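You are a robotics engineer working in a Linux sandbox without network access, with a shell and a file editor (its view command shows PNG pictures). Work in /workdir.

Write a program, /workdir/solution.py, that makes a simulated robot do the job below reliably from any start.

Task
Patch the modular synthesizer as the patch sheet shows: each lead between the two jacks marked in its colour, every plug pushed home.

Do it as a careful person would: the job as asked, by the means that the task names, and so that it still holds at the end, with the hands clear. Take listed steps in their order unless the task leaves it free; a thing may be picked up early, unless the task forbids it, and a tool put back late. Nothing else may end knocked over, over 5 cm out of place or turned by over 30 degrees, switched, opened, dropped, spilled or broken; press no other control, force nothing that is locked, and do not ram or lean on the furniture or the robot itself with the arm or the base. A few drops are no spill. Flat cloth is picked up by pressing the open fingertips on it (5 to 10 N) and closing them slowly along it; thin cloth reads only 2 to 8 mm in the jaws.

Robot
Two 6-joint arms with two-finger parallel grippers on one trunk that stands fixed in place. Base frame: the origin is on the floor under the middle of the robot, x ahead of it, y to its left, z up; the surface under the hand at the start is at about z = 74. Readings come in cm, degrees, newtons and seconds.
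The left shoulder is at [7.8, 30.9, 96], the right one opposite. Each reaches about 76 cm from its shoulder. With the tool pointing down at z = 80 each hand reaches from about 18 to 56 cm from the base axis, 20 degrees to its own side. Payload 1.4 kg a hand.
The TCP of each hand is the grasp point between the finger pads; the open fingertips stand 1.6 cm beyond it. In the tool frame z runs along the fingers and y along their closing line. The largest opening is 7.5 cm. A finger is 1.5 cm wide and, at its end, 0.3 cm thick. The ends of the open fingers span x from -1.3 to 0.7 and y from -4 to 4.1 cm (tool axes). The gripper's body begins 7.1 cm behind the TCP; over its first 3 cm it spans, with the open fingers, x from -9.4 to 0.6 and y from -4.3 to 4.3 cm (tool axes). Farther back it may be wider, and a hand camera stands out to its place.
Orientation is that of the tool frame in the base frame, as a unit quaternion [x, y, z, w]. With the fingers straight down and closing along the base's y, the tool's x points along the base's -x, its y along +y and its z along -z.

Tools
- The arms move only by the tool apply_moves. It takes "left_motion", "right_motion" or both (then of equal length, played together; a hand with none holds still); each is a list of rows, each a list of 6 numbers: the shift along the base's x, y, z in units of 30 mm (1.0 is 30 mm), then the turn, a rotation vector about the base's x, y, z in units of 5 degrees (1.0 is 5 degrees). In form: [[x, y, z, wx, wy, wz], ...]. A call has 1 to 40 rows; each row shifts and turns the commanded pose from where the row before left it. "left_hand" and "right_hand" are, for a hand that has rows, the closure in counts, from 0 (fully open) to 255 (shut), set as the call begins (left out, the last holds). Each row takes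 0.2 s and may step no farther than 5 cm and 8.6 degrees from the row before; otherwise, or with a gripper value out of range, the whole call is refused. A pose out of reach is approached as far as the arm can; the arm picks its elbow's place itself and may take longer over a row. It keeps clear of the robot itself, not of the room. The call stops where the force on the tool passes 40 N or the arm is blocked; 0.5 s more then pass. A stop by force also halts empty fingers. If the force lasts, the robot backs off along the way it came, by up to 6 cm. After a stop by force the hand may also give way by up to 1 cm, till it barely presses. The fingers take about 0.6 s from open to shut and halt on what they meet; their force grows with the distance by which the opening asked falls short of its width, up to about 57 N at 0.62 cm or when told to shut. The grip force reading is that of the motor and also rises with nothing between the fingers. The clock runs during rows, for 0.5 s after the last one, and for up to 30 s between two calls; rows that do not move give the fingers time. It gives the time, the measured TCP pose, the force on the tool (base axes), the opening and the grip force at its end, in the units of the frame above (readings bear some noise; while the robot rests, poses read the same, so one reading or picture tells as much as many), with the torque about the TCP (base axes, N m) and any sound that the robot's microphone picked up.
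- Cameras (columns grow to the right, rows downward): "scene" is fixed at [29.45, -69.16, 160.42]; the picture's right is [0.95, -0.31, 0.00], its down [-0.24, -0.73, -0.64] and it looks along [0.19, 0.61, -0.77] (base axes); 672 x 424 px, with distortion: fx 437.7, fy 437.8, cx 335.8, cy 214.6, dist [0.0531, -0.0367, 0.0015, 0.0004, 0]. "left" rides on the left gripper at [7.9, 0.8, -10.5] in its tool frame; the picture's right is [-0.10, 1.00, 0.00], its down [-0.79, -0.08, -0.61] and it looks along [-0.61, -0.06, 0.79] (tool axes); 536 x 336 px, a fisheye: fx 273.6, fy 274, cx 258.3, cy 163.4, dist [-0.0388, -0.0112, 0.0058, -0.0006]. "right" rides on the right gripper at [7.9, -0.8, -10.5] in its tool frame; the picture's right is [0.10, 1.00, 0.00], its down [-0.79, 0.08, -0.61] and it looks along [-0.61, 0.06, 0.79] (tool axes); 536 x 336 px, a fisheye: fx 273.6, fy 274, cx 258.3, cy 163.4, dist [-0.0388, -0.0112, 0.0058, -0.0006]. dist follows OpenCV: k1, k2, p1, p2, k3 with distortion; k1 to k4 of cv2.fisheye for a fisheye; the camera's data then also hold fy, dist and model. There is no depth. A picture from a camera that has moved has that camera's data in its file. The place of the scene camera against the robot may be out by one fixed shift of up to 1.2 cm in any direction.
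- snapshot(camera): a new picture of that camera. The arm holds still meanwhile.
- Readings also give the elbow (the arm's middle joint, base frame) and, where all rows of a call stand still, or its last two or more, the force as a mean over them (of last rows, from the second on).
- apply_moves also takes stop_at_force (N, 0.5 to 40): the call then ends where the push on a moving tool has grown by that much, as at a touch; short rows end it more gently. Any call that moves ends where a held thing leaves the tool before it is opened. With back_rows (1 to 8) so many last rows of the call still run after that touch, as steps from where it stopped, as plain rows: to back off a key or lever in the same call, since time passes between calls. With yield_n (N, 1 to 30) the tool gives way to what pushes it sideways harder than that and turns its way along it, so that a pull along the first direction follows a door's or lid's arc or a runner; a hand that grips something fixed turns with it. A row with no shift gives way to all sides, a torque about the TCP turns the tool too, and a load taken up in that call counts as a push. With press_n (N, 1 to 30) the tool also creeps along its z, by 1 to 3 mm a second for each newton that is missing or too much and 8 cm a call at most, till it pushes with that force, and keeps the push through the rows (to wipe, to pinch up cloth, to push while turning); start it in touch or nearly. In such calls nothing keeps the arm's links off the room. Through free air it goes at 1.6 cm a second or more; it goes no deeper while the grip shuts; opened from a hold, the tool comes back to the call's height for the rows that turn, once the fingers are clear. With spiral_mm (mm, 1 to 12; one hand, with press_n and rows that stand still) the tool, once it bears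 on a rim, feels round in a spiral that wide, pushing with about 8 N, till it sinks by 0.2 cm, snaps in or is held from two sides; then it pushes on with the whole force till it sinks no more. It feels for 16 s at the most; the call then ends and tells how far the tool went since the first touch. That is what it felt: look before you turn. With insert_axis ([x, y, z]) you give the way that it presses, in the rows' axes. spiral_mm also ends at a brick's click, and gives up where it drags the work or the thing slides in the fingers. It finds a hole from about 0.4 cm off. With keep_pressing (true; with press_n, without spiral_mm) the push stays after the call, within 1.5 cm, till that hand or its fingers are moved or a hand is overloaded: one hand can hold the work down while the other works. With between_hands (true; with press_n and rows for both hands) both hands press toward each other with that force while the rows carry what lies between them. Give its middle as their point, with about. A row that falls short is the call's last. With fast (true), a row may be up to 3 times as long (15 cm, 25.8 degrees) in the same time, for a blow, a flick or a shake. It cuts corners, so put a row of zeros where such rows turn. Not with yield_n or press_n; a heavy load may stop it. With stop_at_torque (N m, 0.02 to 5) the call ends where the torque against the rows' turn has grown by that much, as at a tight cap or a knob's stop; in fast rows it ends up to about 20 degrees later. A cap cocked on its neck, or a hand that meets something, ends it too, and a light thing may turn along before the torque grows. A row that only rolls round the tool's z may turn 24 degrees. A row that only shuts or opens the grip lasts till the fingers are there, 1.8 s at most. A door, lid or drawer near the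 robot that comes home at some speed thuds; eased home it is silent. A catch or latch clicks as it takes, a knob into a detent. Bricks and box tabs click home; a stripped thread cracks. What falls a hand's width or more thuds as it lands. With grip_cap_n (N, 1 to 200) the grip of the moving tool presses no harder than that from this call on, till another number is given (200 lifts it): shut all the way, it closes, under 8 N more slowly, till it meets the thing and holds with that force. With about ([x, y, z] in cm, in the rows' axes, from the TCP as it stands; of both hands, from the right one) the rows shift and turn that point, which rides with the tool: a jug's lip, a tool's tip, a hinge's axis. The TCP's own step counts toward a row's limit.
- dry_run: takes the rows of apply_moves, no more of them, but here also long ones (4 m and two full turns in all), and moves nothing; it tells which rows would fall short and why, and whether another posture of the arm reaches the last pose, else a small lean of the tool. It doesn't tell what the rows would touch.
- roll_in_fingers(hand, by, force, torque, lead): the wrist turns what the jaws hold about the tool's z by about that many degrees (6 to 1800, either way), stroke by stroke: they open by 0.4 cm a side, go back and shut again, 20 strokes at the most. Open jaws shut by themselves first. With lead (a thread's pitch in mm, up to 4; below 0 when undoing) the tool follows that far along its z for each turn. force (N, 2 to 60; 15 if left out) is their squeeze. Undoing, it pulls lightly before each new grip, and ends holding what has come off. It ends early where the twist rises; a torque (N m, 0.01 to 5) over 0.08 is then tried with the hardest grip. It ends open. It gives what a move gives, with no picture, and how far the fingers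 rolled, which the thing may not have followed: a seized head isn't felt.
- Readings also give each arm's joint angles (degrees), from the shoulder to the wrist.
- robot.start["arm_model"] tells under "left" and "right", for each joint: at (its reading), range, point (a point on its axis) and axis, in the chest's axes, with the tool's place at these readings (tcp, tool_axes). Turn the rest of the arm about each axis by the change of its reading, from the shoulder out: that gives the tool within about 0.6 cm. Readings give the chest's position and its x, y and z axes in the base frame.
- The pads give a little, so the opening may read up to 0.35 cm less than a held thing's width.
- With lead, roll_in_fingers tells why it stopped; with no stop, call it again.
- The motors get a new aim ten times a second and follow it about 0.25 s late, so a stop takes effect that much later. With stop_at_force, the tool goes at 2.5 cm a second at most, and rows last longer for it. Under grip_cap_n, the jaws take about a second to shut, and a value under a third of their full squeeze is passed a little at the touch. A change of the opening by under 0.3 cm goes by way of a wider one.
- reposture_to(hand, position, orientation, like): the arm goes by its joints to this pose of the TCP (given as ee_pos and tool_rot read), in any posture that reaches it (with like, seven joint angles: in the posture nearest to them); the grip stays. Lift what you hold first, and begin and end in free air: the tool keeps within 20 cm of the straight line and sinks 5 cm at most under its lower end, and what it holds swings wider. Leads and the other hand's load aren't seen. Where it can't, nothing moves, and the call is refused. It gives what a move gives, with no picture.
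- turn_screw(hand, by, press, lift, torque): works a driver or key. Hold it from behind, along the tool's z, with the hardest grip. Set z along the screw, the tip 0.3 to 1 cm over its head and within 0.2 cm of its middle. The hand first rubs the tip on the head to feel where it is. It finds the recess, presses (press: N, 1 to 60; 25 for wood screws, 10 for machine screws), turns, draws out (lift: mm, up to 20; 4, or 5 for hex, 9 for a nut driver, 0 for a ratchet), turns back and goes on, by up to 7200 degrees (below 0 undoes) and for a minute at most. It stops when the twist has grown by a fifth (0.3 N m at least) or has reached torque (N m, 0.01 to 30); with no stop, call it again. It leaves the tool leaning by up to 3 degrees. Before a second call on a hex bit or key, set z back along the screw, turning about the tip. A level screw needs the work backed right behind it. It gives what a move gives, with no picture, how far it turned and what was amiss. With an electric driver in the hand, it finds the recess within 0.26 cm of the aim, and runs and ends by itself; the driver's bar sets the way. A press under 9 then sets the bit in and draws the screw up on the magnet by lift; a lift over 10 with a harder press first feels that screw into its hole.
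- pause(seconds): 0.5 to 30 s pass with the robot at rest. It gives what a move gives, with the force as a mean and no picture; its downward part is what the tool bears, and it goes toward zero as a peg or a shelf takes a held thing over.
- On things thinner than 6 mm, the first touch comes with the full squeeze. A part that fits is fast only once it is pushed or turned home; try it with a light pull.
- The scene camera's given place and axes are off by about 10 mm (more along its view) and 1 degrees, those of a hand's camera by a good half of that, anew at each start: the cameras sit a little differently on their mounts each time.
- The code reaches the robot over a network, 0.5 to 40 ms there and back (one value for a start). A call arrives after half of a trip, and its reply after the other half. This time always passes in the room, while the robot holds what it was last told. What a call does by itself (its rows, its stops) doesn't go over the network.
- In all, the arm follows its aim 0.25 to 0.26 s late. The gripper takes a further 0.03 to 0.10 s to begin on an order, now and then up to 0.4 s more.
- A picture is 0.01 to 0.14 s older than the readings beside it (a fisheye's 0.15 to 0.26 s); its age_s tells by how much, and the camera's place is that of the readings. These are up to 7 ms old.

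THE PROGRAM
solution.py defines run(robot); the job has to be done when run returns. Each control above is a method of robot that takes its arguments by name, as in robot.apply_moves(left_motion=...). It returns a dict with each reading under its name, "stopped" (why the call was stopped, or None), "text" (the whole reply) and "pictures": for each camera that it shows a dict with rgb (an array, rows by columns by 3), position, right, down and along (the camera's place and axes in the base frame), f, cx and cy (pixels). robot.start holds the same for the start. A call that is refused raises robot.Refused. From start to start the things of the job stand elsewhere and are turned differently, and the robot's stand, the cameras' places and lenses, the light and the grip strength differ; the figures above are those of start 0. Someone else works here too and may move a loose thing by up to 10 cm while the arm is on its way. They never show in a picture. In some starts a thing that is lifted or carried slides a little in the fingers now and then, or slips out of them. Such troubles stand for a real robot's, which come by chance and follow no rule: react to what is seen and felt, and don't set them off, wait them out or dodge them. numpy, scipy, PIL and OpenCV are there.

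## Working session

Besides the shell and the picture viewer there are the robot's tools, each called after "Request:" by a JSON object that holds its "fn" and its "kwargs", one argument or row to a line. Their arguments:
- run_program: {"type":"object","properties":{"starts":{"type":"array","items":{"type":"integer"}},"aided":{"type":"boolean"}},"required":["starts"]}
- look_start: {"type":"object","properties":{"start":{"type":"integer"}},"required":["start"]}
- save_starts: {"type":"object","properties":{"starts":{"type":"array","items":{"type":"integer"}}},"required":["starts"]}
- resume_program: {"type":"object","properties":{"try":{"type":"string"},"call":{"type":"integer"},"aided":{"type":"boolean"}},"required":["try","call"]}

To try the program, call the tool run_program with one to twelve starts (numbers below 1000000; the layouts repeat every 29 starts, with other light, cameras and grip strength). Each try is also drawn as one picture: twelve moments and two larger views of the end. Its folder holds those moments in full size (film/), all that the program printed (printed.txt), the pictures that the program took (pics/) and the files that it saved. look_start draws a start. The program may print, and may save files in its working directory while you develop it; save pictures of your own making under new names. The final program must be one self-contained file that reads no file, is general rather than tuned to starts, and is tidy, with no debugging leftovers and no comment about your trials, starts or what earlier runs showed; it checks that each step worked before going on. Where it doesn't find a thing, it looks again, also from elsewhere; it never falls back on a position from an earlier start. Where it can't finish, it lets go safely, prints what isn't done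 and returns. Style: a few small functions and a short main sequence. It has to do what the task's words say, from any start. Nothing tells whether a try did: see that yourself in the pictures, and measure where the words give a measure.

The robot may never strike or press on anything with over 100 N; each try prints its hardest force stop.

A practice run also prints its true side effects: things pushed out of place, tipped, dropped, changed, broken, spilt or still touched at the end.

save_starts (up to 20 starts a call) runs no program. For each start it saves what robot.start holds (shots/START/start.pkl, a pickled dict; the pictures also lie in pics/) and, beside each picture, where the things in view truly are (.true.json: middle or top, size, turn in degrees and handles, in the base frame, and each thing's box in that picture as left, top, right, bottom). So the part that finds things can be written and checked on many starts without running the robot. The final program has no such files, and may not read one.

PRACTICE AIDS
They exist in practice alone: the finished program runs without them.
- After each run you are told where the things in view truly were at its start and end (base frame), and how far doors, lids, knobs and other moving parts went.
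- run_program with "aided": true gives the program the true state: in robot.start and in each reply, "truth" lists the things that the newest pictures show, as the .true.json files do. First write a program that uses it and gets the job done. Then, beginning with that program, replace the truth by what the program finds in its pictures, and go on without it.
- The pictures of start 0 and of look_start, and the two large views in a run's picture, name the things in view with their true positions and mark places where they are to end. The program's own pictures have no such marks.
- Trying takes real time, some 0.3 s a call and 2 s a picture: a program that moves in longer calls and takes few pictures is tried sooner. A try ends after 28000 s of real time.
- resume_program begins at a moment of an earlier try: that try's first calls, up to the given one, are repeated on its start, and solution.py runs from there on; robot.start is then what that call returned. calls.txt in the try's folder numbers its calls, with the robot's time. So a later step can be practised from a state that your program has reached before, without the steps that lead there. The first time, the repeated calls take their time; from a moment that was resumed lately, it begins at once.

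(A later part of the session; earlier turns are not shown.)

```bash
cd /workdir; cat src/1_geometry.py src/2_vision.py
```

```text
"""Patch a modular synthesizer as its patch sheet shows. Lengths are in cm, angles in degrees.

Poses are 4 x 4 frames. A board (the panel or the sheet) has x along its rows of jacks, y up its
slope and z out of its face. A plug has its origin in the middle of the barrel's rear face, x toward
the tip and z toward the hand.
"""
from contextlib import suppress
from itertools import product

import cv2
import numpy as np
from numpy.linalg import inv, norm
from scipy.ndimage import map_coordinates
from scipy.spatial.transform import Rotation

# The instrument
MODULE = 5.8
JACKS = np.array([((column - 5.5) * MODULE / 2, y, 0) for y, columns in
                  ((0, (0, 2, 3, 4, 6, 7, 10, 11)), (4.6, (0, 1, 2, 5, 6, 8, 9, 11))) for column in columns])
KNOBS = np.array([((module - 2.5) * MODULE, 11.9, 0) for module in range(6)])
SCREWS = np.array([(x + side, y, 0) for x in KNOBS[:, 0] for side in (-2, 2) for y in (-2, 16.8)])
PANEL_SLOPE, PANEL_HEIGHT, CASE_HALF_WIDTH = 35, 80.0, 18.8
SHEET_SLOPE, SHEET_HEIGHT, SHEET_SCALE = 60, 83.5, np.array([1.12, 0.97, 1])
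TABLE, MAT, MAT_EDGE = 74.0, 74.9, 21

# The leads: a plug's radius, how far its boot, coloured barrel and tip reach along it, how deep the tip goes in,
# and how far a loop stands out from its jacks
RADIUS, BOOT, BARREL, TIP, HOME, LOOP = 0.7, -1.2, 3.05, 6.6, 3.1, 24
HUES = {"red": (3, 11), "orange": (24, 10), "yellow": (52, 15),
        "green": (122, 32), "blue": (221, 22), "purple": (288, 28)}

# The arms: which readings are real joints, by how much friction makes each trail its aim, and N m per radian
JOINTS = [0, 1, 3, 4, 5, 6]
DRAG = np.array([0.3, 1.15, 0.85, 0.65, 0.55, 0.6])
STIFFNESS = np.array([80, 80, 80, 15, 12, 10])

# The plate that the arms stand on
PLATE_EDGE, PLATE_TOP = 16, 86


class Trouble(Exception):
    """A step did not work."""


class Stopped(Trouble):
    """An arm did not get to the end of its move."""


class Lost(Trouble):
    """A plug is nowhere to be seen."""


class Hopeless(Exception):
    """The job cannot go on."""


# ---------------------------------------------------------------- frames

def frame(rotation, origin=(0, 0, 0)):
    pose = np.eye(4)
    pose[:3, :3], pose[:3, 3] = rotation, origin
    return pose


def shift(x, y, z):
    return frame(np.eye(3), (x, y, z))


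def turn(x, y, z):
    """The frame turned by a rotation vector."""
    return frame(cv2.Rodrigues(np.radians([x, y, z]))[0])


def rotation_vector(pose):
    return Rotation.from_matrix(pose[:3, :3]).as_rotvec(degrees=True)


def apply(pose, points):
    return np.asarray(points, float) @ pose[:3, :3].T + pose[:3, 3]


def tool_at(point, pitch, yaw=0):
    """The tool at a point, its fingers leaning forward from straight down by the pitch."""
    return shift(*point) @ turn(0, 0, yaw) @ turn(0, 180 - pitch, 0)


def board_at(point, slope, yaw):
    return shift(*point) @ turn(0, 0, yaw - 90) @ turn(slope, 0, 0)


def at_height(pose, z):
    return shift(0, 0, z - pose[2, 3]) @ pose


def distance(pose, other):
    return norm((pose - other)[:3, 3])


def heading(direction):
    return np.degrees(np.arctan2(direction[1], direction[0]))


def ramp(value, start, end):
    return np.clip((value - start) / (end - start), 0, 1)


def nudge(change):
    """The frame for three shifts and three turns."""
    return shift(*change[:3]) @ turn(*change[3:])


def difference(pose, expected):
    """The three shifts and three turns that lead from an expected pose to a pose."""
    between = inv(expected) @ pose
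    return np.r_[between[:3, 3], rotation_vector(between)]


def straight(start, end, count):
    """Poses in even steps from one pose to another."""
    return [start @ nudge(step / count * difference(end, start)) for step in range(1, count + 1)]


def spread(*deviations):
    """The covariance of quantities with these standard deviations."""
    return np.diag(np.square(deviations))


def linearise(function, at):
    value = function(at)
    return value, np.transpose([(function(at + step) - value) * 1000 for step in np.eye(len(at)) / 1000])


def adjust(pose, misfit, expected, doubt):
    """Make a pose's misfit least, heedless of outliers, given where it is expected and with what covariance.

    Gives the pose and its covariance.
    """
    for _ in range(5):
        miss, slope = linearise(lambda change: misfit(pose @ nudge(change)), np.zeros(6))
        weighted = slope.T / (1 + miss ** 2)
        covariance = inv(weighted @ slope + inv(doubt))
        pose = pose @ nudge(-covariance @ (weighted @ miss + inv(doubt) @ difference(pose, expected)))
    return pose, covariance


# ---------------------------------------------------------------- pictures

class View:
    """A picture from a hand's fisheye camera, with the camera's pose."""

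    def __init__(self, picture, pose):
        self.rgb = np.asarray(picture["rgb"], np.float32)
        self.pose = pose
        self.focal = np.array([picture["f"], picture["fy"]])
        self.centre = np.array([picture["cx"], picture["cy"]])
        self.lens = np.r_[np.asarray(picture["dist"])[::-1], 1]

    @property
    def eye(self):
        return self.pose[:3, 3]

    def project(self, points):
        local = (points - self.eye) @ self.pose[:3, :3]
        off = np.hypot(local[..., 0], local[..., 1]) + 1e-9
        angle = np.arctan2(off, local[..., 2])
        scale = angle * np.polyval(self.lens, angle ** 2) / off
        return local[..., :2] * scale[..., None] * self.focal + self.centre

    def rays(self, pixels):
        flat = (np.asarray(pixels, float) - self.centre) / self.focal
        angle = off = norm(flat, axis=-1, keepdims=True) + 1e-9
        for _ in range(8):
            angle = off / np.polyval(self.lens, angle ** 2)
        return np.concatenate([flat / off * np.sin(angle), np.cos(angle)], -1) @ self.pose[:3, :3].T

    def gaps(self, points, edges, normals):
        """By how many pixels points lie outside their edges."""
        return ((self.project(points) - edges) * normals).sum(1)

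    def rectify(self, board, step, margin=0):
        """The picture redrawn on the plane of a board."""
        pixels = self.project(apply(board, board_grid(step, margin))).astype(np.float32)
        return cv2.remap(self.rgb, pixels, None, cv2.INTER_CUBIC)

    def tint(self, colour, slack=0, pale=False):
        """How surely (0 to 1) each pixel has a lead's hue, give or take the slack.

        Wood is as warm as some leads, so pale pixels such as highlights count only if asked.
        """
        hue, saturation, value = cv2.split(cv2.cvtColor(self.rgb, cv2.COLOR_RGB2HSV))
        middle, width = HUES[colour]
        off = np.abs((hue - middle + 180) % 360 - 180) - slack
        least = np.interp(hue, [0, 12, 27, 60, 80, 330, 360], [0.5, 0.55, 0.68, 0.4, 0.27, 0.27, 0.5]) * (0.6 if pale else 1)
        return (ramp(off, width + 2, width - 2) * ramp(saturation, least - 0.04, least + 0.04)
                * ramp(saturation * value, 12, 24)).astype(np.float32)


def sample(image, pixels):
    if image.ndim == 3:
        return np.stack([sample(channel, pixels) for channel in cv2.split(image)], -1)
    return map_coordinates(image, [pixels[..., 1], pixels[..., 0]], order=1)


def peak_offset(before, at, after):
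    return np.clip(0.5 * (before - after) / np.minimum(before - 2 * at + after, -1e-9), -1, 1)


def find_edges(image, pixels, normals, reach, tint=None):
    """The steepest fall (in a colour picture: change) along each normal, and its size.

    With a tint, an edge counts for more where the tint ends at it.
    """
    steps = np.arange(-reach - 0.75, reach + 0.8, 0.25)
    profile = sample(image, pixels[:, None] + steps[:, None] * normals[:, None])
    fall = profile[:, :-6] - profile[:, 6:]
    fall = cv2.GaussianBlur(norm(fall, axis=-1) if image.ndim == 3 else fall, (0, 1), 2)
    favour = 1
    if tint is not None:
        inner, outer = (sample(tint, pixels[:, None] + (steps[3:-3, None] + side) * normals[:, None]) for side in (-2, 2.5))
        favour = (0.3 + inner) * (1.25 - outer)
    peaks = fall >= cv2.dilate(fall, np.ones((1, 3)))
    best = np.clip((fall * favour * peaks).argmax(1), 1, fall.shape[1] - 2)
    before, at, after = (fall[np.arange(len(best)), best + k] for k in (-1, 0, 1))
    found = steps[best + 3] + 0.25 * peak_offset(before, at, after)
    return pixels + found[:, None] * normals, np.where((at >= before) & (at >= after), at, 0)


def normals_of(tangents):
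    return np.c_[tangents[:, 1], -tangents[:, 0]] / (norm(tangents, axis=1, keepdims=True) + 1e-12)


# ---------------------------------------------------------------- the camera on the hand

def finger_outline():
    """Points on the outline of the open fingers, and the outline's direction at them (tool axes)."""
    z = np.linspace(-3.5, 1.3, 16)
    back = np.c_[np.full(16, 0.7), 3.75 + np.interp(z, [-4, -2, 0, 1.6], [1.97, 1.09, 0.52, 0.29]), z]
    end = np.linspace((0.7, 3.97, 1.6), (0.7, 3.82, 1.6), 5)
    sole = np.linspace((0.45, 3.75, 1.6), (0, 3.75, 1.6), 4)
    z = np.linspace(1.3, -2, 14)
    front = np.c_[np.interp(z, [-2, 0, 1.6], [-3, -1.8, -0.41]), np.full(14, 3.75), z]
    parts = [(part * (1, side, 1), side) for side in (-1, 1) for part in (back, end, sole, front)]
    return (np.vstack([part for part, _ in parts]),
            np.vstack([-side * np.gradient(part, axis=0) for part, side in parts]))


def fit_mount(pictures, nominal):
    """The camera's true pose on the hand, from the open fingers in its pictures; None if unclear."""
    view = View(pictures[0], nominal)
    darkness = 255 - np.max([np.mean(picture["rgb"], axis=2) for picture in pictures], axis=0).astype(np.float32)
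    points, along = finger_outline()
    normals = normals_of(view.project(points + 0.01 * along) - view.project(points))
    shifts = np.mgrid[-1.5:1.6:0.15, -1.5:1.6:0.15, -1.5:1.6:0.15].reshape(3, -1).T
    pixels, soft = view.project(points + shifts[:, None]), cv2.GaussianBlur(darkness, (0, 0), 1)
    contrast = sample(soft, pixels - 1.5 * normals) - sample(soft, pixels + 1.5 * normals)
    hand = shift(*shifts[np.sqrt(np.maximum(contrast, 0)).sum(1).argmax()])
    for reach in (4, 2.5, 2):
        edges, contrast = find_edges(darkness, view.project(apply(hand, points)), normals, reach)
        hand, _ = adjust(hand, lambda pose: 2 * ramp(contrast, 2, 10) * view.gaps(apply(pose, points), edges, normals),
                         np.eye(4), spread(2, 2, 2, 0.3, 0.3, 0.3))
    good = (contrast > 9) & (np.abs(view.gaps(apply(hand, points), edges, normals)) < 0.8)
    dbg("mount", hand[:3, 3], rotation_vector(hand), good.reshape(2, -1).mean(1))  #DBG
    return inv(hand) @ nominal if good.reshape(2, -1).mean(1).min() > 0.7 else None


# ---------------------------------------------------------------- the panel and the sheet

def board_grid(step, margin=0):
    x, y = np.meshgrid(np.arange(-21 - margin, 21.001 + margin, step), np.arange(-4 - margin, 19.001 + margin, step))
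    return np.stack([x, y, 0 * x], -1)


class Board:
    """A flat face known by its marks: groups of (places, half the size of a mark, its discs' radius and brightness)."""

    def __init__(self, slope, height, *groups):
        self.slope, self.height = slope, height
        image = np.zeros(board_grid(0.05).shape[:2], np.float32)
        for places, _, discs in groups:
            for (x, y, _), (radius, brightness) in product(places, discs):
                cv2.circle(image, (round((x + 21) * 320), round((y + 4) * 320)), round(radius * 320), brightness, -1, shift=4)
        self.looks = {step: cv2.GaussianBlur(image, (0, 0), np.hypot(1.8, 6 * step))[::round(step * 20), ::round(step * 20)]
                      for step in (0.05, 0.1)}
        self.marks = np.vstack([np.c_[places[:, :2].round(1), np.full(len(places), half)] for places, half, _ in groups])

    @staticmethod
    def patch(image, mark, step, margin=0):
        x, y, half = mark
        left, top, size = round((x + 21 - half) / step), round((y + 4 - half) / step), round(2 * (half + margin) / step) + 1
        return image[top:top + size, left:left + size]

    def match(self, view, pose, step, reach):
        """For each mark, how well its look matches at each shift within the reach."""
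        image = view.rectify(pose, step, reach).min(2)
        return [cv2.matchTemplate(self.patch(image, mark, step, reach), self.patch(self.looks[step], mark, step),
                                  cv2.TM_CCOEFF_NORMED) for mark in self.marks]

    def fit(self, view, expected, reach):
        """Refine a pose that is off by up to the reach. Gives how many marks fit, the pose and its covariance."""
        votes = sum(cv2.dilate(np.maximum(score - 0.5, 0), np.ones((7, 7))) for score in self.match(view, expected, 0.1, reach))
        y, x = np.unravel_index(cv2.GaussianBlur(votes, (0, 0), 2).argmax(), votes.shape)
        board = expected @ shift(x * 0.1 - reach, y * 0.1 - reach, 0)
        for step, reach, scale in ((0.1, 0.8, 3), (0.1, 0.5, 1), (0.05, 0.25, 0.3)):
            points, seen = [], []
            for (u, v, _), score in zip(self.marks, self.match(view, board, step, reach)):
                y, x = np.unravel_index(score.argmax(), score.shape)
                if score[y, x] > 0.7 and 0 < min(x, y) and max(x, y) < len(score) - 1:
                    points.append((u, v, 0))
                    seen.append((u + (x + peak_offset(*score[y, x - 1:x + 2])) * step - reach,
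                                 v + (y + peak_offset(*score[y - 1:y + 2, x])) * step - reach, 0))
            if len(points) < 8:
                return 0, board, None
            pixels = view.project(apply(board, seen))
            board, doubt = adjust(board, lambda pose: (view.project(apply(pose, points)) - pixels).ravel() / scale,
                                  expected, spread(5, 5, 5, 6, 6, 6))
        return int((norm(view.project(apply(board, points)) - pixels, axis=1) < 0.7).sum()), board, doubt

    def best_fit(self, view, guesses, reach):
        return max((self.fit(view, guess, reach) for guess in guesses), key=lambda fit: fit[0])

    def search(self, view):
        """Find the board anywhere on the table by its jacks, and fit it."""
        spots = np.zeros(view.rgb.shape[:2], np.float32)
        for size in (9, 11, 13, 17, 21, 27):
            padded = np.pad(view.rgb.min(2), size // 2, mode="edge")
            pattern = cv2.resize(self.patch(self.looks[0.05], self.marks[0], 0.05), (size, size), interpolation=cv2.INTER_AREA)
            spots = np.maximum(spots, cv2.matchTemplate(padded, pattern, cv2.TM_CCOEFF_NORMED))
        spots = cv2.GaussianBlur(cv2.dilate(ramp(spots, 0.55, 0.8), np.ones((5, 5))), (0, 0), 2)
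        places = np.mgrid[20:95:0.8, -50:60:0.8, self.height:self.height + 1].reshape(3, -1).T
        guesses = []
        for yaw in range(-32, 33, 4):
            offsets = apply(board_at((0, 0, 0), self.slope, yaw), self.marks[:len(JACKS)] * (1, 1, 0))
            score = sample(spots, view.project(places[:, None] + offsets)).sum(1)
            guesses.append((score.max(), board_at(places[score.argmax()], self.slope, yaw)))
        guesses.sort(key=lambda guess: -guess[0])
        return self.best_fit(view, [pose for _, pose in guesses[:4]], 3)


PANEL = Board(PANEL_SLOPE, PANEL_HEIGHT, (JACKS, 1.1, [(0.85, 1), (0.4, -0.2)]), (SCREWS, 0.5, [(0.22, 1)]))
SHEET = Board(SHEET_SLOPE, SHEET_HEIGHT, (JACKS * SHEET_SCALE, 1.2, [(0.7, -1)]), (KNOBS * SHEET_SCALE, 1.9, [(1.3, -1)]))


def read_sheet(view):
    """The two jacks that the sheet marks in each colour; None unless every jack on it is plain to see."""
    count, sheet, _ = SHEET.search(view)
    ring = np.array([(np.cos(angle), np.sin(angle), 0) for angle in np.arange(0, 6.2, np.pi / 6)])
    around, inside = (sample(view.rgb, view.project(apply(sheet, (JACKS * SHEET_SCALE)[:, None] + radius * ring))) for radius in (1.4, 0.35))
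    paper = np.percentile(around, 75, axis=(0, 1)) + 1
    hue, saturation, value = cv2.cvtColor(np.float32([inside.mean(1) / paper]), cv2.COLOR_RGB2HSV)[0].T
    dbg("sheet", count, sheet[:3, 3], paper, hue.round(), saturation * value, np.median(around / paper, axis=(1, 2)))  #DBG
    if count < 12 or np.median(around / paper, axis=(1, 2)).min() < 0.6:
        return None
    marked = {}
    for jack in np.flatnonzero(saturation * value > 0.2):
        marked.setdefault(min(HUES, key=lambda colour: abs((hue[jack] - HUES[colour][0] + 180) % 360 - 180)), []).append(jack)
    return marked if marked and all(len(jacks) == 2 for jacks in marked.values()) else None
```

```bash
cd /workdir; cat src/3_plugs.py src/4_arm.py src/5_bench.py
```

```text
# ---------------------------------------------------------------- the plugs

SURE, LIKELY = 0.87, 0.66  # scores of a spotted plug


def lying(plug):
    return shift(*plug[:3, 3]) @ turn(0, 0, heading(plug[:, 0]))


def plug_pattern(angle, step):
    """Weights that add up to 1 on a barrel lying at this heading, and to less on any other shape."""
    x, y = np.meshgrid(*[np.arange(-3, 3.001, step)] * 2)
    along, across = apply(turn(0, 0, -angle), np.stack([x, y, 0 * x], -1)).transpose(2, 0, 1)[:2]
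    across = np.abs(across)
    parts = ((1.0, (np.abs(along) < 1.4) & (across < 0.55)), (0.3, (np.abs(along + 2.3) < 0.5) & (across < 0.2)),
             (-1.0, (np.abs(along) < 2.4) & (np.abs(across - 1.3) < 0.3)), (-0.6, (np.abs(along - 2.5) < 0.5) & (across < 0.8)))
    return sum(weight * part / part.sum() for weight, part in parts).astype(np.float32) / 1.3


def spot_plugs(view, colour, panel, step=0.15):
    """The score and pose of the plugs of a colour that lie flat in a view, off the synthesizer."""
    x, y = np.meshgrid(np.arange(-30, 22, step) + panel[0, 3], np.arange(-32, 32, step) + view.eye[1])
    places = np.stack([x, y, 0 * x + MAT + RADIUS], -1)
    flat = cv2.remap(view.tint(colour), view.project(places).astype(np.float32), None, cv2.INTER_LINEAR)
    eye, ends = apply(inv(panel), view.eye), apply(inv(panel), places)
    crossing = eye + (ends - eye) * (eye[2] / (eye[2] - ends[..., 2:]))
    hidden = (np.abs(crossing[..., 0]) < CASE_HALF_WIDTH + 0.5) & (crossing[..., 1] > -3)
    angles = np.arange(-180, 180, 10)
    scores = np.array([cv2.filter2D(flat, -1, plug_pattern(angle, step)) for angle in angles])
    best, plugs = scores.max(0) * ~hidden * (np.abs(ends[..., 0]) < 56), []
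    while best.max() > 0.5 and len(plugs) < 6:
        row, column = np.unravel_index(best.argmax(), best.shape)
        middle = places[row, column]
        plug = shift(*middle) @ turn(0, 0, angles[scores[:, row, column].argmax()]) @ shift(-BARREL / 2, 0, 0)
        drop = (MAT - TABLE) * ramp(abs(ends[row, column, 0]), MAT_EDGE + 0.8, MAT_EDGE - 0.4)
        grounded = shift(*drop * (middle - view.eye) / (view.eye - middle)[2]) @ plug
        share, fitted, _ = fit_plug(view, colour, [grounded], spread(0.7, 0.7, 0.05, 0.5, 0.5, 8), 0.5)
        plugs.append((0.3 * best.max() + 0.7 * share, lying(fitted) if share > 0.6 else grounded))
        dbg("spot", colour, best.max(), share, places[row, column], heading(plug[:, 0]))  #DBG
        cv2.line(best, *(np.int32((apply(plug, (x, 0, 0)) - places[0, 0])[:2] / step).tolist() for x in (-1.5, 4.5)), 0, round(2.4 / step))
    return plugs


def barrel_outline(view, plug):
    """Points of the barrel (plug axes) that make its outline in a view, and the outline's direction."""
    eye = apply(inv(plug), view.eye)
    facing, limb = np.arctan2(eye[2], eye[1]), np.arccos(min(RADIUS / norm(eye[1:]), 1))
    rear = 2 * np.pi - limb if eye[0] < 0 else -limb
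    parts = [np.linspace(start, end, count + 2)[1:-1] for start, end, count in (
        ((0, -limb), (BARREL, -limb), 9), ((BARREL, -limb), (BARREL, limb), 13),
        ((BARREL, limb), (0, limb), 9), ((0, limb), (0, rear), 15))]
    parts = [np.c_[x, RADIUS * np.cos(facing + angle), RADIUS * np.sin(facing + angle)] for x, angle in map(np.transpose, parts)]
    return np.vstack(parts), np.vstack([np.gradient(part, axis=0) for part in parts])


def centre_plug(view, tint, plug, reach):
    """Shift a plug across the line of sight, by up to the reach, onto the best patch of its colour."""
    outline = view.project(apply(plug, barrel_outline(view, plug)[0]))
    middle = apply(plug, (BARREL / 2, 0, 0))
    pixel, size = view.project(middle), view.focal[0] / norm(middle - view.eye)
    half, reach = int(np.abs(outline - pixel).max() + 0.6 * size), int(reach * size) + 1
    inside = cv2.fillConvexPoly(np.zeros((2 * half + 1,) * 2, np.uint8), cv2.convexHull(np.int32(outline - pixel + half + 0.5)), 1)
    gap = cv2.distanceTransform(1 - inside, cv2.DIST_L2, 3)
    around = (gap > 1) & (gap < 0.4 * size)
    patch = cv2.getRectSubPix(tint, (2 * (half + reach) + 1,) * 2, pixel.tolist())
    score = cv2.matchTemplate(patch, np.float32(inside / inside.sum() - around / around.sum()), cv2.TM_CCORR)
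    score -= 0.1 * ((np.indices(score.shape) - reach) ** 2).sum(0) / reach ** 2
    found = pixel + np.array(np.unravel_index(score.argmax(), score.shape))[::-1] - reach
    return shift(*view.eye + view.rays(found) * norm(middle - view.eye) - middle) @ plug, score.max()


def behind_fingers(view, points, tool, opening):
    """Which points the fingers hide in a view."""
    rays = points[:, None] + np.linspace(0, 0.5, 40)[:, None] * (view.eye - points[:, None])
    x, y, z = np.moveaxis(apply(inv(tool), rays), -1, 0)
    within = np.abs(np.abs(y) - opening / 2 - 0.3) < 0.3 + 0.15 * ramp(norm(rays - points[:, None], axis=2), 0, 1)
    return (within & (x < 0.85) & (z < 1.75) & (z < x + 2.2)).any(1)


def fit_plug(view, colour, guesses, doubt, reach, arm=None, pale=False):
    """Fit a plug's pose to its outline. Gives the share of the outline that fits, the pose and its covariance.

    The first guess is the likeliest. Blur changes the outline's size, so that counts fully only close by, in an arm's fingers.
    """
    image, tint, expected = view.rgb - 0.7 * view.rgb.mean(2, keepdims=True), view.tint(colour, 4, pale), guesses[0]
    fits = [centre_plug(view, tint, guess, reach) for guess in guesses]
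    plug, score = fits[np.argmax([score - 0.005 * norm(difference(guess, expected)) for (_, score), guess in zip(fits, guesses)])]

    def gaps(pose):
        """How far the outline lies outside the edges, apart from its excess all round, and that excess."""
        pixels = view.gaps(apply(pose, points), edges, normals)
        excess = 0 if arm else 0.9 * np.average(pixels, weights=weight ** 2 + 1e-6)
        return pixels - excess, np.clip(excess, -1.5, 1.5)

    excess = 0
    for reach in (4, 3, 2, 1.5):
        points, along = barrel_outline(view, plug)
        pixels = view.project(apply(plug, points))
        normals = normals_of(view.project(apply(plug, points + 0.01 * along)) - pixels)
        normals *= np.sign(((pixels - pixels.mean(0)) * normals).sum())
        edges, contrast = find_edges(image, pixels - excess * normals, normals, reach, tint)
        boot = view.project(apply(plug, np.linspace((-0.3, 0, 0), (BOOT - 0.5, 0, 0), 12)))
        size = view.focal[0] / norm(plug[:3, 3] - view.eye)
        free = (points[:, 0] > 0) | (norm(pixels[:, None] - boot, axis=2).min(1) > 0.45 * size)
        if arm:
            free &= ~behind_fingers(view, apply(plug, points), arm.pose, arm.width)
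        length = ramp(norm(view.project(apply(plug, points + along)) - pixels, axis=1), 0, 2) * free
        weight = ramp(contrast, 2, 8) * np.sqrt(length) * 4 / reach
        plug, covariance = adjust(plug, lambda pose: weight * gaps(pose)[0], expected, doubt)
        miss, excess = gaps(plug)
    good = (contrast > 5) & (np.abs(miss) < 1.2)
    view.fit = (view.project(apply(plug, points)), edges, weight, miss, score, excess)  #DBG
    return length[good].sum() / (length.sum() + 1) * (score > 0.2), plug, covariance


# ---------------------------------------------------------------- the arms

class Arm:
    """One arm, steered by its joints so that their friction can be allowed for.

    Its errors are an offset of each joint's reading and a shift of its base. The sight of the panel tells them.
    """

    def __init__(self, robot, side):
        self.robot, self.side, start = robot, side, robot.start
        model, chest = start["arm_model"][side], frame(np.transpose(start["chest axes"]), start["chest position"])
        self.zero, self.limits, points, axes = (np.array(model[key], float)[JOINTS] for key in ("at", "range", "point", "axis"))
        self.points, self.axes = apply(chest, points), axes / norm(axes, axis=1, keepdims=True) @ chest[:3, :3].T
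        self.home = chest @ frame(Rotation.from_matrix(np.transpose(model["tool_axes"])).as_matrix(), model["tcp"])
        self.outward = 1 if side == "left" else -1
        self.errors, self.doubt = np.zeros(9), spread(2, 1.5, 1.5, 2.5, 3.5, 2.5, 1.5, 1.5, 0.6)
        self.read(start)
        self.aim, self.drag, self.bias = self.joints, DRAG, np.zeros(6)
        self.snapped, self.stopped, self.picked_at = False, False, None
        self.pictures = [start["pictures"][side]]
        axes = Rotation.from_matrix(np.transpose([self.pictures[0][key] for key in ("right", "down", "along")]))
        self.mount = inv(self.pose) @ frame(axes.as_matrix(), self.pictures[0]["position"])

    @property
    def pose(self):
        return self.chain(self.joints, self.errors)[0]

    def read(self, reply):
        self.joints, self.width = np.array(reply[self.side + "_joint angles"], float)[JOINTS], reply[self.side + "_width"]
        self.force = np.array(reply[self.side + "_wrist_force"])  #DBG

    def chain(self, joints, errors=np.zeros(9)):
        """The tool's pose, and the joints' axes and a point on each, at these readings."""
        link, axes, points = shift(*errors[6:]), [], []
        for axis, point, angle in zip(self.axes, self.points, np.radians(joints + errors[:6] - self.zero)):
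            axes.append(link[:3, :3] @ axis)
            points.append(apply(link, point))
            rotation = cv2.Rodrigues(axis * angle)[0]
            link = link @ frame(rotation, point - rotation @ point)
        return link @ self.home, np.array(axes), np.array(points)

    def correct(self, pose, doubt):
        """Learn the errors from where the tool is seen to be (a Kalman filter). False if that is not credible."""
        errors, prior = self.errors, self.doubt + spread(*[0.12] * 6, 0.02, 0.02, 0.02)
        for _ in range(3):
            miss, slope = linearise(lambda errors: difference(self.chain(self.joints, errors)[0], pose), errors)
            miss = miss + slope @ (self.errors - errors)
            trust = inv(slope @ prior @ slope.T + doubt + spread(0.1, 0.1, 0.1, 0.3, 0.3, 0.3))
            errors = self.errors - prior @ slope.T @ trust @ miss
        dbg("  errors", self.side, errors, "miss", miss, "chi", miss @ trust @ miss)  #DBG
        if miss @ trust @ miss > 60:
            return False
        self.errors, self.doubt = errors, prior - prior @ slope.T @ trust @ slope @ prior
        return True

    def solve(self, pose, margin=1.5):
        """The joint readings that come nearest to a pose."""
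        joints = np.array([heading(pose[:3, 3] - self.points[0]) * self.axes[0, 2], 30, 70, 40, 90, 0])
        for _ in range(30):
            tool, axes, points = self.chain(joints, self.errors)
            miss = np.r_[pose[:3, 3] - tool[:3, 3], 20 * np.radians(rotation_vector(pose @ inv(tool)))]
            if norm(miss) < 0.003:
                break
            jacobian = np.c_[np.cross(axes, tool[:3, 3] - points), 20 * axes].T
            step = np.degrees(np.linalg.solve(jacobian.T @ jacobian + np.eye(6), jacobian.T @ miss))
            joints = self.within(joints + step * min(1, 25 / np.abs(step).max()), margin)
        return joints

    def within(self, joints, margin=0.5):
        return np.clip(joints, self.limits[:, 0] + margin, self.limits[:, 1] - margin)

    def reaches(self, *poses, margin=5):
        return all(norm(difference(self.chain(self.solve(pose, margin), self.errors)[0], pose)) < 0.05 for pose in poses)

    def rows(self, start, end, pace):
        """Rows that turn the joints evenly from one aim to another, by at most the pace (cm) each."""
        count = 1
        while True:
            poses = [self.chain(joints)[0] for joints in np.linspace(start, end, count + 1)]
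            rows = np.array([np.r_[(after - before)[:3, 3] / 3, rotation_vector(after @ inv(before)) / 5]
                             for before, after in zip(poses, poses[1:])])
            excess = max(norm(rows[:, :3], axis=1).max(), norm(rows[:, 3:], axis=1).max()) * 3 / pace
            if excess <= 1:
                return rows.tolist()
            count = int(np.ceil(count * excess))

    def send(self, rows, aim, opening=None):
        """Play rows that end at an aim, and let the arm come to rest."""
        hand = {} if opening is None else {self.side + "_hand": int(np.clip(round(255 - opening * 34.2), 0, 255))}
        rows = rows + [[0] * 6] * 2
        for first in range(0, len(rows), 40):
            reply = self.robot.apply_moves(**{self.side + "_motion": rows[first:first + 40]}, **hand)
            self.read(reply)
            self.snapped |= "snap" in reply["text"]
            if reply["stopped"] or "out of reach" in reply["text"]:
                self.aim, self.stopped = self.joints, True
                raise Stopped(f"the {self.side} arm stopped short")
        self.aim = aim

    def aim_at(self, *aims, pace=1.5):
        aims = [self.aim, *map(self.within, aims)]
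        self.send([row for start, end in zip(aims, aims[1:]) for row in self.rows(start, end, pace)], aims[-1])

    def renew_aim(self):
        """Give the aim outright, since a stop leaves it only roughly known. For free air."""
        pose, self.stopped = self.chain(self.aim)[0], False
        self.read(self.robot.reposture_to(hand=self.side, position=pose[:3, 3].tolist(),
                                          orientation=Rotation.from_matrix(pose[:3, :3]).as_quat().tolist()))

    def move(self, *poses, pace=3.5, opening=None, touch=None):
        """Go through the poses, aiming each joint beyond its goal by as much as it will trail.

        A move that may end in a touch goes its last leg at that pace. The others teach how much the joints trail.
        """
        rows, aim, goal = [], self.aim, self.joints
        for pose in poses:
            start, goal = goal, self.solve(pose)
            way = np.sign(goal - start) * (np.abs(goal - start) > 0.06)
            lag = np.where(way == 0, aim - start, self.bias + way * self.drag)
            if np.abs(start + lag - aim).max() > 0.2:
                rows, aim = rows + self.rows(aim, self.within(start + lag), 4.5), self.within(start + lag)
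            rows, aim = rows + self.rows(aim, self.within(goal + lag), pose is poses[-1] and touch or pace), self.within(goal + lag)
        self.send(rows, aim, opening)
        if not touch:
            surprise = np.clip(goal - self.joints, -0.5, 0.5) * (np.abs(goal - start) > 0.3) / max(pace - 1.5, 1)
            self.bias, self.drag = self.bias + 0.2 * surprise, self.drag + 0.1 * way * surprise
        dbg("  move", self.side, len(rows), self.pose[:3, 3], "err", (self.pose - poses[-1])[:3, 3], rotation_vector(self.pose @ inv(poses[-1])), "dq", goal - start, "qerr", self.joints - goal, "F", self.force, "w", self.width, step=(self.side, pace, goal - start, aim - self.joints, self.joints - goal, touch))  #DBG

    def trim(self, point, line):
        """Bring a point of the tool onto the x axis of a frame by two wrist joints, which do not stick as the others do."""
        for _ in range(5):
            tool, axes, points = self.chain(self.joints, self.errors)
            miss = apply(inv(line) @ tool, point)[1:]
            dbg("  trim", miss, (self.aim - self.joints)[3:5])  #DBG
            if norm(miss) < 0.08:
                return
            step = np.zeros(6)
            step[3:5] = -np.degrees(np.linalg.solve((np.cross(axes, apply(tool, point) - points)[3:5] @ line[:3, 1:3]).T, miss))
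            slack = np.maximum(0.6 * self.drag - np.sign(step) * (self.aim - self.joints - self.bias), 0)
            self.aim_at(self.aim + (np.abs(step) > 0.1) * (np.clip(step, -3, 3) + np.sign(step) * slack))

    def spring(self, joints, point, force):
        """By how much the joints give when the tool bears a force at a point."""
        _, axes, points = self.chain(joints, self.errors)
        return np.degrees(np.cross(axes, (point - points) / 100) @ force / STIFFNESS)

    def press(self, pose, point, force):
        """Aim as far beyond a pose as makes a force at a point."""
        goal = self.solve(pose)
        self.aim_at(goal + self.bias + self.drag * np.clip(2 * (goal - self.joints), -1, 1) + self.spring(goal, point, force))

    def grip(self, opening):
        self.send([[0] * 6] * 2, self.aim, opening)

    def holds_plug(self, by_barrel=True):
        return (1.0 if by_barrel else 0.3) < self.width < 1.6

    def snapshot(self):
        return self.robot.snapshot(camera=self.side)["pictures"][self.side]


# ---------------------------------------------------------------- the bench

def hand_points(opening):
    """Points on the hull of the hand and its camera (tool axes)."""
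    corners = [(0.7, 1.6), (-0.4, 1.6), (-1.8, 0), (-4, -2.2), (-6, -3.7), (-9.4, -4.5), (-9.4, -18), (0.7, -18), (0.7, -7), (0.7, 1.6)]
    x, z = np.vstack([np.linspace(start, end, 8) for start, end in zip(corners, corners[1:])]).T
    y = np.where(z < -4.4, 4.3, opening / 2 + np.interp(z, [-4, -2, 0, 1.6], [1.97, 1.1, 0.52, 0.3]))
    camera = list(product((7, 10), (-2.5, 2.5), (-13, -10)))
    return np.vstack([np.c_[x, side * y, z] for side in (-1, -0.5, 0, 0.5, 1)] + [camera])


class Bench:
    """The two arms and the synthesizer between them. Only one arm is over the table's middle at a time."""

    def __init__(self, robot):
        self.left, self.right = self.arms = Arm(robot, "left"), Arm(robot, "right")
        self.busy, self.panel, self.level = self.right, None, None
        self.places, self.tried, self.plugged, self.home, self.troubles = {}, [], {}, [], 0

    def park(self, arm):
        arm.move(tool_at((25, 52 * arm.outward, 100), 5, 25 * arm.outward), pace=4.5)

    def take(self, arm):
        if arm is not self.busy:
            self.park(self.busy)
        self.busy = arm
        return arm

    def set_panel(self, seen, tcp):
        """Fix where the panel stands, from how it looks from a hand whose place is read better than its tilt."""
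        level = seen @ inv(board_at((0, 0, 0), PANEL_SLOPE, 0))
        turned = turn(0, 0, heading(level[:, 0]))
        x, y, _ = tcp - apply(turned @ inv(level), tcp)
        self.level = shift(x, y, 0) @ turned
        self.panel = self.level @ board_at((0, 0, PANEL_HEIGHT), PANEL_SLOPE, 0)
        dbg("panel", self.panel[:3, 3], heading(self.level[:, 0]), panel=self.panel)  #DBG

    def locate(self, arm, view, search):
        """Correct an arm and its view by the panel, if that is seen. The view's panel is where it then seems to be.

        The modules look much alike, so a search also tries the panel one module to either side.
        """
        count, seen, doubt = (0, None, None) if self.panel is None else PANEL.fit(view, self.panel, 3 if search else 1.5)
        enough = 18 - len(self.plugged) // 2 if search else 10
        if search and count < enough:
            count, seen, doubt = PANEL.search(view)
        if search:
            count, seen, doubt = PANEL.best_fit(view, [seen @ shift(x, 0, 0) for x in (0, -MODULE, MODULE)], 1)
        dbg("  marks", count)  #DBG
        view.panel = self.panel
        if count < enough:
            return False
        if self.panel is None:
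            self.set_panel(seen, arm.pose[:3, 3])
        hand = inv(seen) @ arm.pose
        _, slope = linearise(lambda change: difference(inv(nudge(change)) @ hand, hand), np.zeros(6))
        if not arm.correct(self.panel @ hand, slope @ doubt @ slope.T):
            if not search or count < enough + 4:
                return False
            self.set_panel(seen, arm.pose[:3, 3])
        view.pose, view.panel = arm.pose @ arm.mount, arm.pose @ inv(hand)
        return True

    def look(self, arm, search=False):
        view = View(arm.snapshot(), arm.pose @ arm.mount)
        view.located = self.locate(arm, view, search)
        return view

    def look_at(self, ahead, aside):
        """Look down at a place on the table, given from the middle of the panel's lower row, with a hand that can."""
        for pitch, arm in product((10, 15, 20, 25, 30), (self.busy, *self.arms)):
            pose = tool_at(apply(self.level, (ahead - 23 * np.tan(np.radians(pitch + 18)), aside, 99)), pitch)
            if arm.reaches(pose):
                self.take(arm).move(pose, opening=7.5)
                return self.look(arm, search=True)
        return None

    def clearance(self, tool, opening, plugs=True):
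        """How far the hand is from the robot's own base plate, the case, its knobs and (if asked) the plugs in its panel."""
        points = apply(tool, hand_points(opening))
        (x, y, z), ahead = apply(inv(self.panel), points).T, apply(inv(self.level), points)[:, 0]
        boxes = [(points[:, 0] - PLATE_EDGE - 0.5, points[:, 2] - PLATE_TOP - 1),
                 (np.abs(x) - CASE_HALF_WIDTH, z - 0.3, -3 - ahead, ahead - 18),
                 (np.abs(x) - 16, z - 1.6, -z, np.abs(y - 11.9) - 1.3),
                 (np.abs(x) - 17, z - 5, -z, np.abs(y - 2.3) - 3.3)]
        return min(np.max(box, axis=0).min() for box in boxes[:3 + plugs])

    def off_loops(self, tool):
        """How far the hand's camera, which would hook them, is from the loops of the leads that are in at both ends."""
        ahead, aside, z = apply(inv(self.level) @ tool, (8.5, 0, -11.3))
        loops = [JACKS[jacks] for jacks in map(self.jacks_with, HUES) if len(jacks) == 2]
        return min((max(abs(aside + x.mean()) - np.ptp(x) / 2 - 2.7, z - 90 - y.max() / 2, ahead - 3, y.min() - LOOP - ahead)
                    for x, y, _ in map(np.transpose, loops)), default=np.inf)

    def jacks_with(self, colour):
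        return [jack for jack, plug in self.plugged.items() if plug == colour]

    def aside(self, pose):
        """How far to the left of the panel's middle something is."""
        return apply(inv(self.level), pose[:3, 3])[1]


def survey(bench, arm):
    """Find the camera's true place on a hand, and the panel from there."""
    middle = 12 if bench.panel is None else bench.panel[1, 3]
    for x, aside, pitch in ((28, 0, 10), (22, 14, 5), (33, 4, 15), (20, 6, 5), (30, 26, 10), (26, 36, 10)):
        y = arm.outward * (max(arm.outward * middle, -2) + aside)
        bench.take(arm).move(tool_at((x, y, 99), pitch), opening=7.5)
        arm.pictures.append(arm.snapshot())
        mount = fit_mount(arm.pictures, arm.mount)
        if mount is not None:
            arm.mount = mount
            if bench.locate(arm, View(arm.pictures[-1], arm.pose @ mount), search=True):
                return
    raise Hopeless(f"the {arm.side} hand does not find the panel")


def read_patch(bench):
    """Read the sheet that stands behind the synthesizer."""
    arm = bench.take(bench.left)
    for ahead, aside, pitch in ((7, 3, 48), (5, 10, 52), (10, 14, 55), (8, -6, 55), (3, 20, 42), (12, 6, 42)):
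        pose = tool_at(apply(bench.level, (ahead, aside, 107)), pitch)
        if arm.reaches(pose):
            arm.move(pose)
            patch = read_sheet(View(arm.snapshot(), arm.pose @ arm.mount))
            if patch:
                return patch
    raise Hopeless("the patch sheet cannot be read")


def find_leads(bench):
    """Note where the plugs of each colour lie on the mats beside the synthesizer."""
    views = [bench.look_at(9, 32 * side) for side in (-1, 1)]
    for view in views: dbg("lookout", "all", bench.busy.side, 0, v=view)  #DBG
    for colour in HUES:
        spots = [spot for view in views if view for spot in spot_plugs(view, colour, bench.panel) if spot[0] > SURE]
        if spots:
            bench.places[colour] = pair_of(bench, spots)
    dbg("places", {colour: [apply(inv(bench.level), plug[:3, 3])[:2].round().tolist() for plug in plugs] for colour, plugs in bench.places.items()})  #DBG


def pair_of(bench, spots):
    """The best of some spotted plugs, with any beside it. The inner one comes first."""
    _, best = max(spots, key=lambda spot: spot[0])
    return sorted((plug for _, plug in spots if distance(plug, best) < 6), key=lambda plug: abs(bench.aside(plug)))
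```

```bash
cd /workdir; cat src/6_fetch.py
```

```text
# ---------------------------------------------------------------- fetching a plug

def grasp_pose(pitch):
    """The tool on a lying plug, with the fingertips just on the ground beside it."""
    reach = 1.6 * np.cos(np.radians(pitch)) + 0.7 * np.sin(np.radians(abs(pitch)))
    return tool_at(((34 - pitch) / 40, 0, reach - RADIUS - 0.1), pitch)


PICK_PITCH, WIDE, LOOSE, CAGE = 48, 3.2, 2.4, 1.8
CARRY_GRASP, PUSH_GRASP = shift(0.95, 0, 0.2) @ grasp_pose(PICK_PITCH), shift(0.9, 0, 0.1) @ grasp_pose(66)


def approach(pitch, roll, yaw=0, along=0):
    """The poses by which the hand comes down on a lying plug (plug axes): two to look from, and two to land by.

    A hand that takes the plug askew swings round from even more askew.
    """
    grasp, swing = shift(0, 0, abs(roll) / 60) @ grasp_pose(pitch), 30 * np.sin(np.radians(yaw))
    poses = tool_at((-pitch / 8, 0, 10), 0.63 * pitch), tool_at((-pitch / 24, 0, 5.5), 0.83 * pitch), shift(0, 0, 1.8) @ grasp, grasp
    return [shift(along + 1.25, 0, 0) @ turn(roll, 0, 0) @ turn(0, 0, yaw + more * swing) @ shift(-1, 0, 0) @ pose
            for pose, more in zip(poses, (2, 1, 0, 0))]


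def socket(panel, jack, roll):
    """The frame at the mouth of a jack, its x pointing in."""
    return panel @ shift(*JACKS[jack]) @ turn(0, 0, 90) @ turn(0, 90, 0) @ turn(roll, 0, 0)


def seated(mouth, depth, lean=0):
    """The pose of a plug whose tip is so deep in a jack."""
    return mouth @ shift(depth, 0, 0) @ turn(0, -lean, 0) @ shift(-TIP, 0, 0)


def find_plug(bench, colour):
    """Look for a loose plug of a colour, first where its lead lay. Gives the view and the plug's pose."""
    places, found = bench.places.get(colour, []), []
    side = np.sign(bench.aside(places[0])) if places else 1
    for ahead, aside in ((9, 32), (0, 24), (-6, 0), (8, 46), (-10, 20), (0, -26), (12, -36)):
        view = bench.look_at(ahead, aside * side)
        spots = [(score, plug) for score, plug in (spot_plugs(view, colour, bench.panel) if view else [])
                 if score > LIKELY and sum(distance(plug, place) < 2.5 for place in bench.tried) < 3]
        dbg("lookout", colour, bench.busy.side, len(spots), v=view)  #DBG
        if any(score > SURE for score, _ in spots):
            found = [(1, view, pair_of(bench, [spot for spot in spots if spot[0] > SURE])[0])]
            break
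        found += [(score, view, plug) for score, plug in spots]
    if not found:
        raise Lost(f"no loose {colour} plug is to be seen")
    _, view, plug = max(found, key=lambda spot: spot[0])
    bench.tried.append(plug)
    return view, plug


def can_pick(bench, arm, plug, poses, opening, margin):
    """Whether an arm can go through an approach with a margin. A margin below zero lets it pass among the loops."""
    tools = [plug @ pose for pose in poses]
    return (all(bench.clearance(tool, opening) > margin and (margin < 0 or bench.off_loops(tool) > margin) for tool in tools)
            and arm.reaches(tools[-1], tools[0]))


def roll_at(bench, arm, jack):
    """The roll about a jack's axis with which an arm can put a plug in, leaning it a little; None if there is none."""
    for roll, lean in sorted(product(range(0, -61 * arm.outward, -5 * arm.outward), (-2, 1, 4)), key=lambda pair: abs(pair[0]) + 5 * pair[1]):
        mouth = socket(bench.panel, jack, roll)
        if arm.reaches(*(seated(mouth, depth, lean) @ CARRY_GRASP for depth in (-1, 1)), seated(mouth, HOME) @ PUSH_GRASP):
            return roll
    return None


def plan(bench, plug, routes, margin=0.3, yaws=(0, 15, -15, 30, -30)):
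    """The route (arm, jack, roll) that suits a plug as it lies, and the approach and opening to pick it up with; or None."""
    ways, options = sorted((2 * abs(roll) + abs(yaw), roll, yaw) for roll in range(-10, 11, 5) for yaw in yaws), []
    for arm in {arm for arm, _, _ in routes}:
        for cost, roll, yaw in ways:
            way = approach(PICK_PITCH, roll, yaw, 0.3 if yaw else 0), WIDE + abs(yaw) / 30
            if can_pick(bench, arm, plug, *way, margin):
                options += [(cost + abs(route[2]) + 8 * distance(plug, socket(bench.panel, route[1], 0)) + 4 * (arm is not bench.busy), route, *way)
                            for route in routes if route[0] is arm]
                _WAY[id(way[0])] = (roll, yaw)  #DBG
                break
    dbg("plan", apply(inv(bench.level), plug[:3, 3]), heading(plug[:, 0]), [(round(cost), arm.side, int(jack), roll, _WAY[id(poses)]) for cost, (arm, jack, roll), poses, _ in options])  #DBG
    return min(options, key=lambda option: option[0])[1:] if options else None


def pick(bench, arm, colour, plug, poses, opening):
    """Come down on a plug by sight and grasp it."""
    arm.move(shift(0, 0, 9) @ plug @ poses[0], plug @ poses[0], opening=opening)
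    doubt = spread(0.3, 1, 0.4, 0.5, 3, 8)
    for reach, onward, touch in ((2, poses[1:2], None), (1, poses[2:], 0.5)):
        view = bench.look(arm)
        share, plug, doubt = fit_plug(view, colour, [plug], doubt + spread(0.1, 0.1, 0.1, 0.3, 0.5, 0.5), reach)
        dbg("plug", share, plug[:3, 3], difference(plug, lying(plug))[3:], heading(plug[:, 0]), v=view, plug=plug, tool=arm.pose, colour=colour)  #DBG
        if share < 0.55:
            raise Trouble(f"the {colour} plug is not where it was")
        arm.move(*(lying(plug) @ pose for pose in onward), pace=2, touch=touch)
    grasp_plug(arm, colour, lying(plug) @ poses[-1])


def grasp_plug(arm, colour, tool):
    """Narrow the fingers about a plug, settle them on the ground, and shut them."""
    arm.move(shift(0, 0, -0.3) @ tool, opening=CAGE, touch=0.5)
    arm.picked_at = arm.pose
    arm.grip(0)
    if not arm.holds_plug(by_barrel=False):
        raise Trouble(f"the fingers missed the {colour} plug")


def lay_down(arm, tool):
    """Carry the held plug to a pose of the tool on the ground, and let it go between the fingers."""
    lifted = at_height(arm.pose, max(arm.pose[2, 3], tool[2, 3] + min(2 + distance(tool, arm.pose) / 2, 20)))
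    arm.move(*straight(arm.pose, lifted, 3), at_height(tool, lifted[2, 3]), shift(0, 0, 1.5) @ tool, tool, pace=2, touch=0.5)
    arm.grip(CAGE)


def free_spots(bench, view, colour, plug):
    """Places on a plug's mat to lay it, best first: near, clear of other leads, new, and with its stiff lead little turned or stretched."""
    others = np.max([view.tint(other) for other in HUES if other != colour], axis=0)
    footprint = np.mgrid[-6:7:0.5, -2.5:2.6:0.5, :1].reshape(3, -1).T
    side, skew = bench.aside(bench.places.get(colour, [plug])[0]), heading((inv(bench.level) @ plug)[:, 0])
    places = [place for places in bench.places.values() for place in places if bench.aside(place) * side > 0]
    spots = [shift(*place[:3, 3]) @ frame(bench.level[:3, :3]) @ shift(-back, 0, 0) @ turn(0, 0, share * skew)
             for place, back, share in product(places, (1, 4, 8, 11), (1, 0.5, 0))]
    return sorted(spots, key=lambda spot: distance(spot, plug) + abs(difference(spot, plug)[5]) / 6
                  + 3 * sum(max(distance(spot, socket(bench.panel, jack, 0)) - 28, 0) for jack in bench.jacks_with(colour))
                  + 200 * sample(others, view.project(apply(spot, footprint))).mean()
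                  + 6 * sum(distance(spot, place) < 4 for place in bench.tried[:-1]))


def awkward_grasp(bench, plug, spot, arms):
    """The plainest way to take a plug from above and lay it on a spot: arm, approach, and the turn that it is laid with."""
    for margin, pitches in ((0.3, (20, 0, -15)), (-0.2, (-15, 0, 20))):
        for along, arm, yaw, roll, pitch in product((0, 1, 1.9, 4), arms, (0, 180), (0, 10, -10, 20, -20, 30, -30), pitches):
            poses = approach(pitch, roll, yaw, along)
            if can_pick(bench, arm, plug, poses, LOOSE, margin):
                for twist in (0, 35, -35, 70, -70):
                    if can_pick(bench, arm, spot @ turn(0, 0, twist), poses[-1:], LOOSE, 0.3):
                        dbg("relay", arm.side, "margin", margin, "along", along, "yaw", yaw, "roll", roll, "pitch", pitch, "twist", twist, spot[:3, 3], heading(spot[:, 0]))  #DBG
                        return arm, poses, twist
    raise Trouble("no hand gets at a plug")


def lay_better(bench, view, colour, plug, routes):
    """Move an awkward plug to where it can be fetched. Gives its route if it is then in the hand.

    Its lead would pull it back, so the fingers stay about it while they turn to their new grasp.
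    """
    for spot in free_spots(bench, view, colour, plug):
        choice = plan(bench, spot, routes, margin=1.5, yaws=[0])
        if choice:
            break
    else:
        raise Trouble(f"there is no place to fetch the {colour} plug from")
    route, (*_, regrasp), _ = choice
    arm, poses, twist = awkward_grasp(bench, plug, spot, sorted(bench.arms, key=lambda arm: arm is not route[0]))
    pick(bench, bench.take(arm), colour, plug, poses, LOOSE)
    laid, by_barrel = spot @ turn(0, 0, twist) @ poses[-1], arm.holds_plug()
    lay_down(arm, laid)
    view = bench.look(arm)
    guesses = [spot @ turn(0, 0, skew) for skew in sorted(range(-32, 33, 8), key=abs)]
    share, plug, _ = fit_plug(view, colour, guesses, spread(1, 0.5, 0.1, 0.5, 1, 20), 1.5, arm)
    tool = spot @ shift(*apply(inv(spot) @ plug, (0.7, 0, 0))[:2] - (0.7, 0), 0) @ regrasp
    dbg("laid", share, difference(plug, spot), v=view, tool=arm.pose, plug=plug, colour=colour, width=arm.width)  #DBG
    if share < 0.6 or not by_barrel or arm is not route[0] or abs(difference(tool, laid)[5]) > 30:
        back_off(arm)
        return None
    arm.move(*straight(laid, tool, 4), pace=1, touch=1)
    grasp_plug(arm, colour, tool)
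    return route


def fetch(bench, colour, routes):
    """Get a plug into a hand that can put it in a jack. Gives its route, or None if it has only been moved."""
    view, plug = find_plug(bench, colour)
    choice = plan(bench, plug, routes)
    if choice is None:
        return lay_better(bench, view, colour, plug, routes)
    route, poses, opening = choice
    pick(bench, bench.take(route[0]), colour, plug, poses, opening)
    return route


def back_off(arm):
    """Draw a hand back into free air, and steady its aim there."""
    away = shift(-3.4, 0, 4.9) @ arm.pose
    arm.move(away, at_height(away, max(away[2, 3], 95)), pace=2, touch=2.5)
    arm.renew_aim()
```

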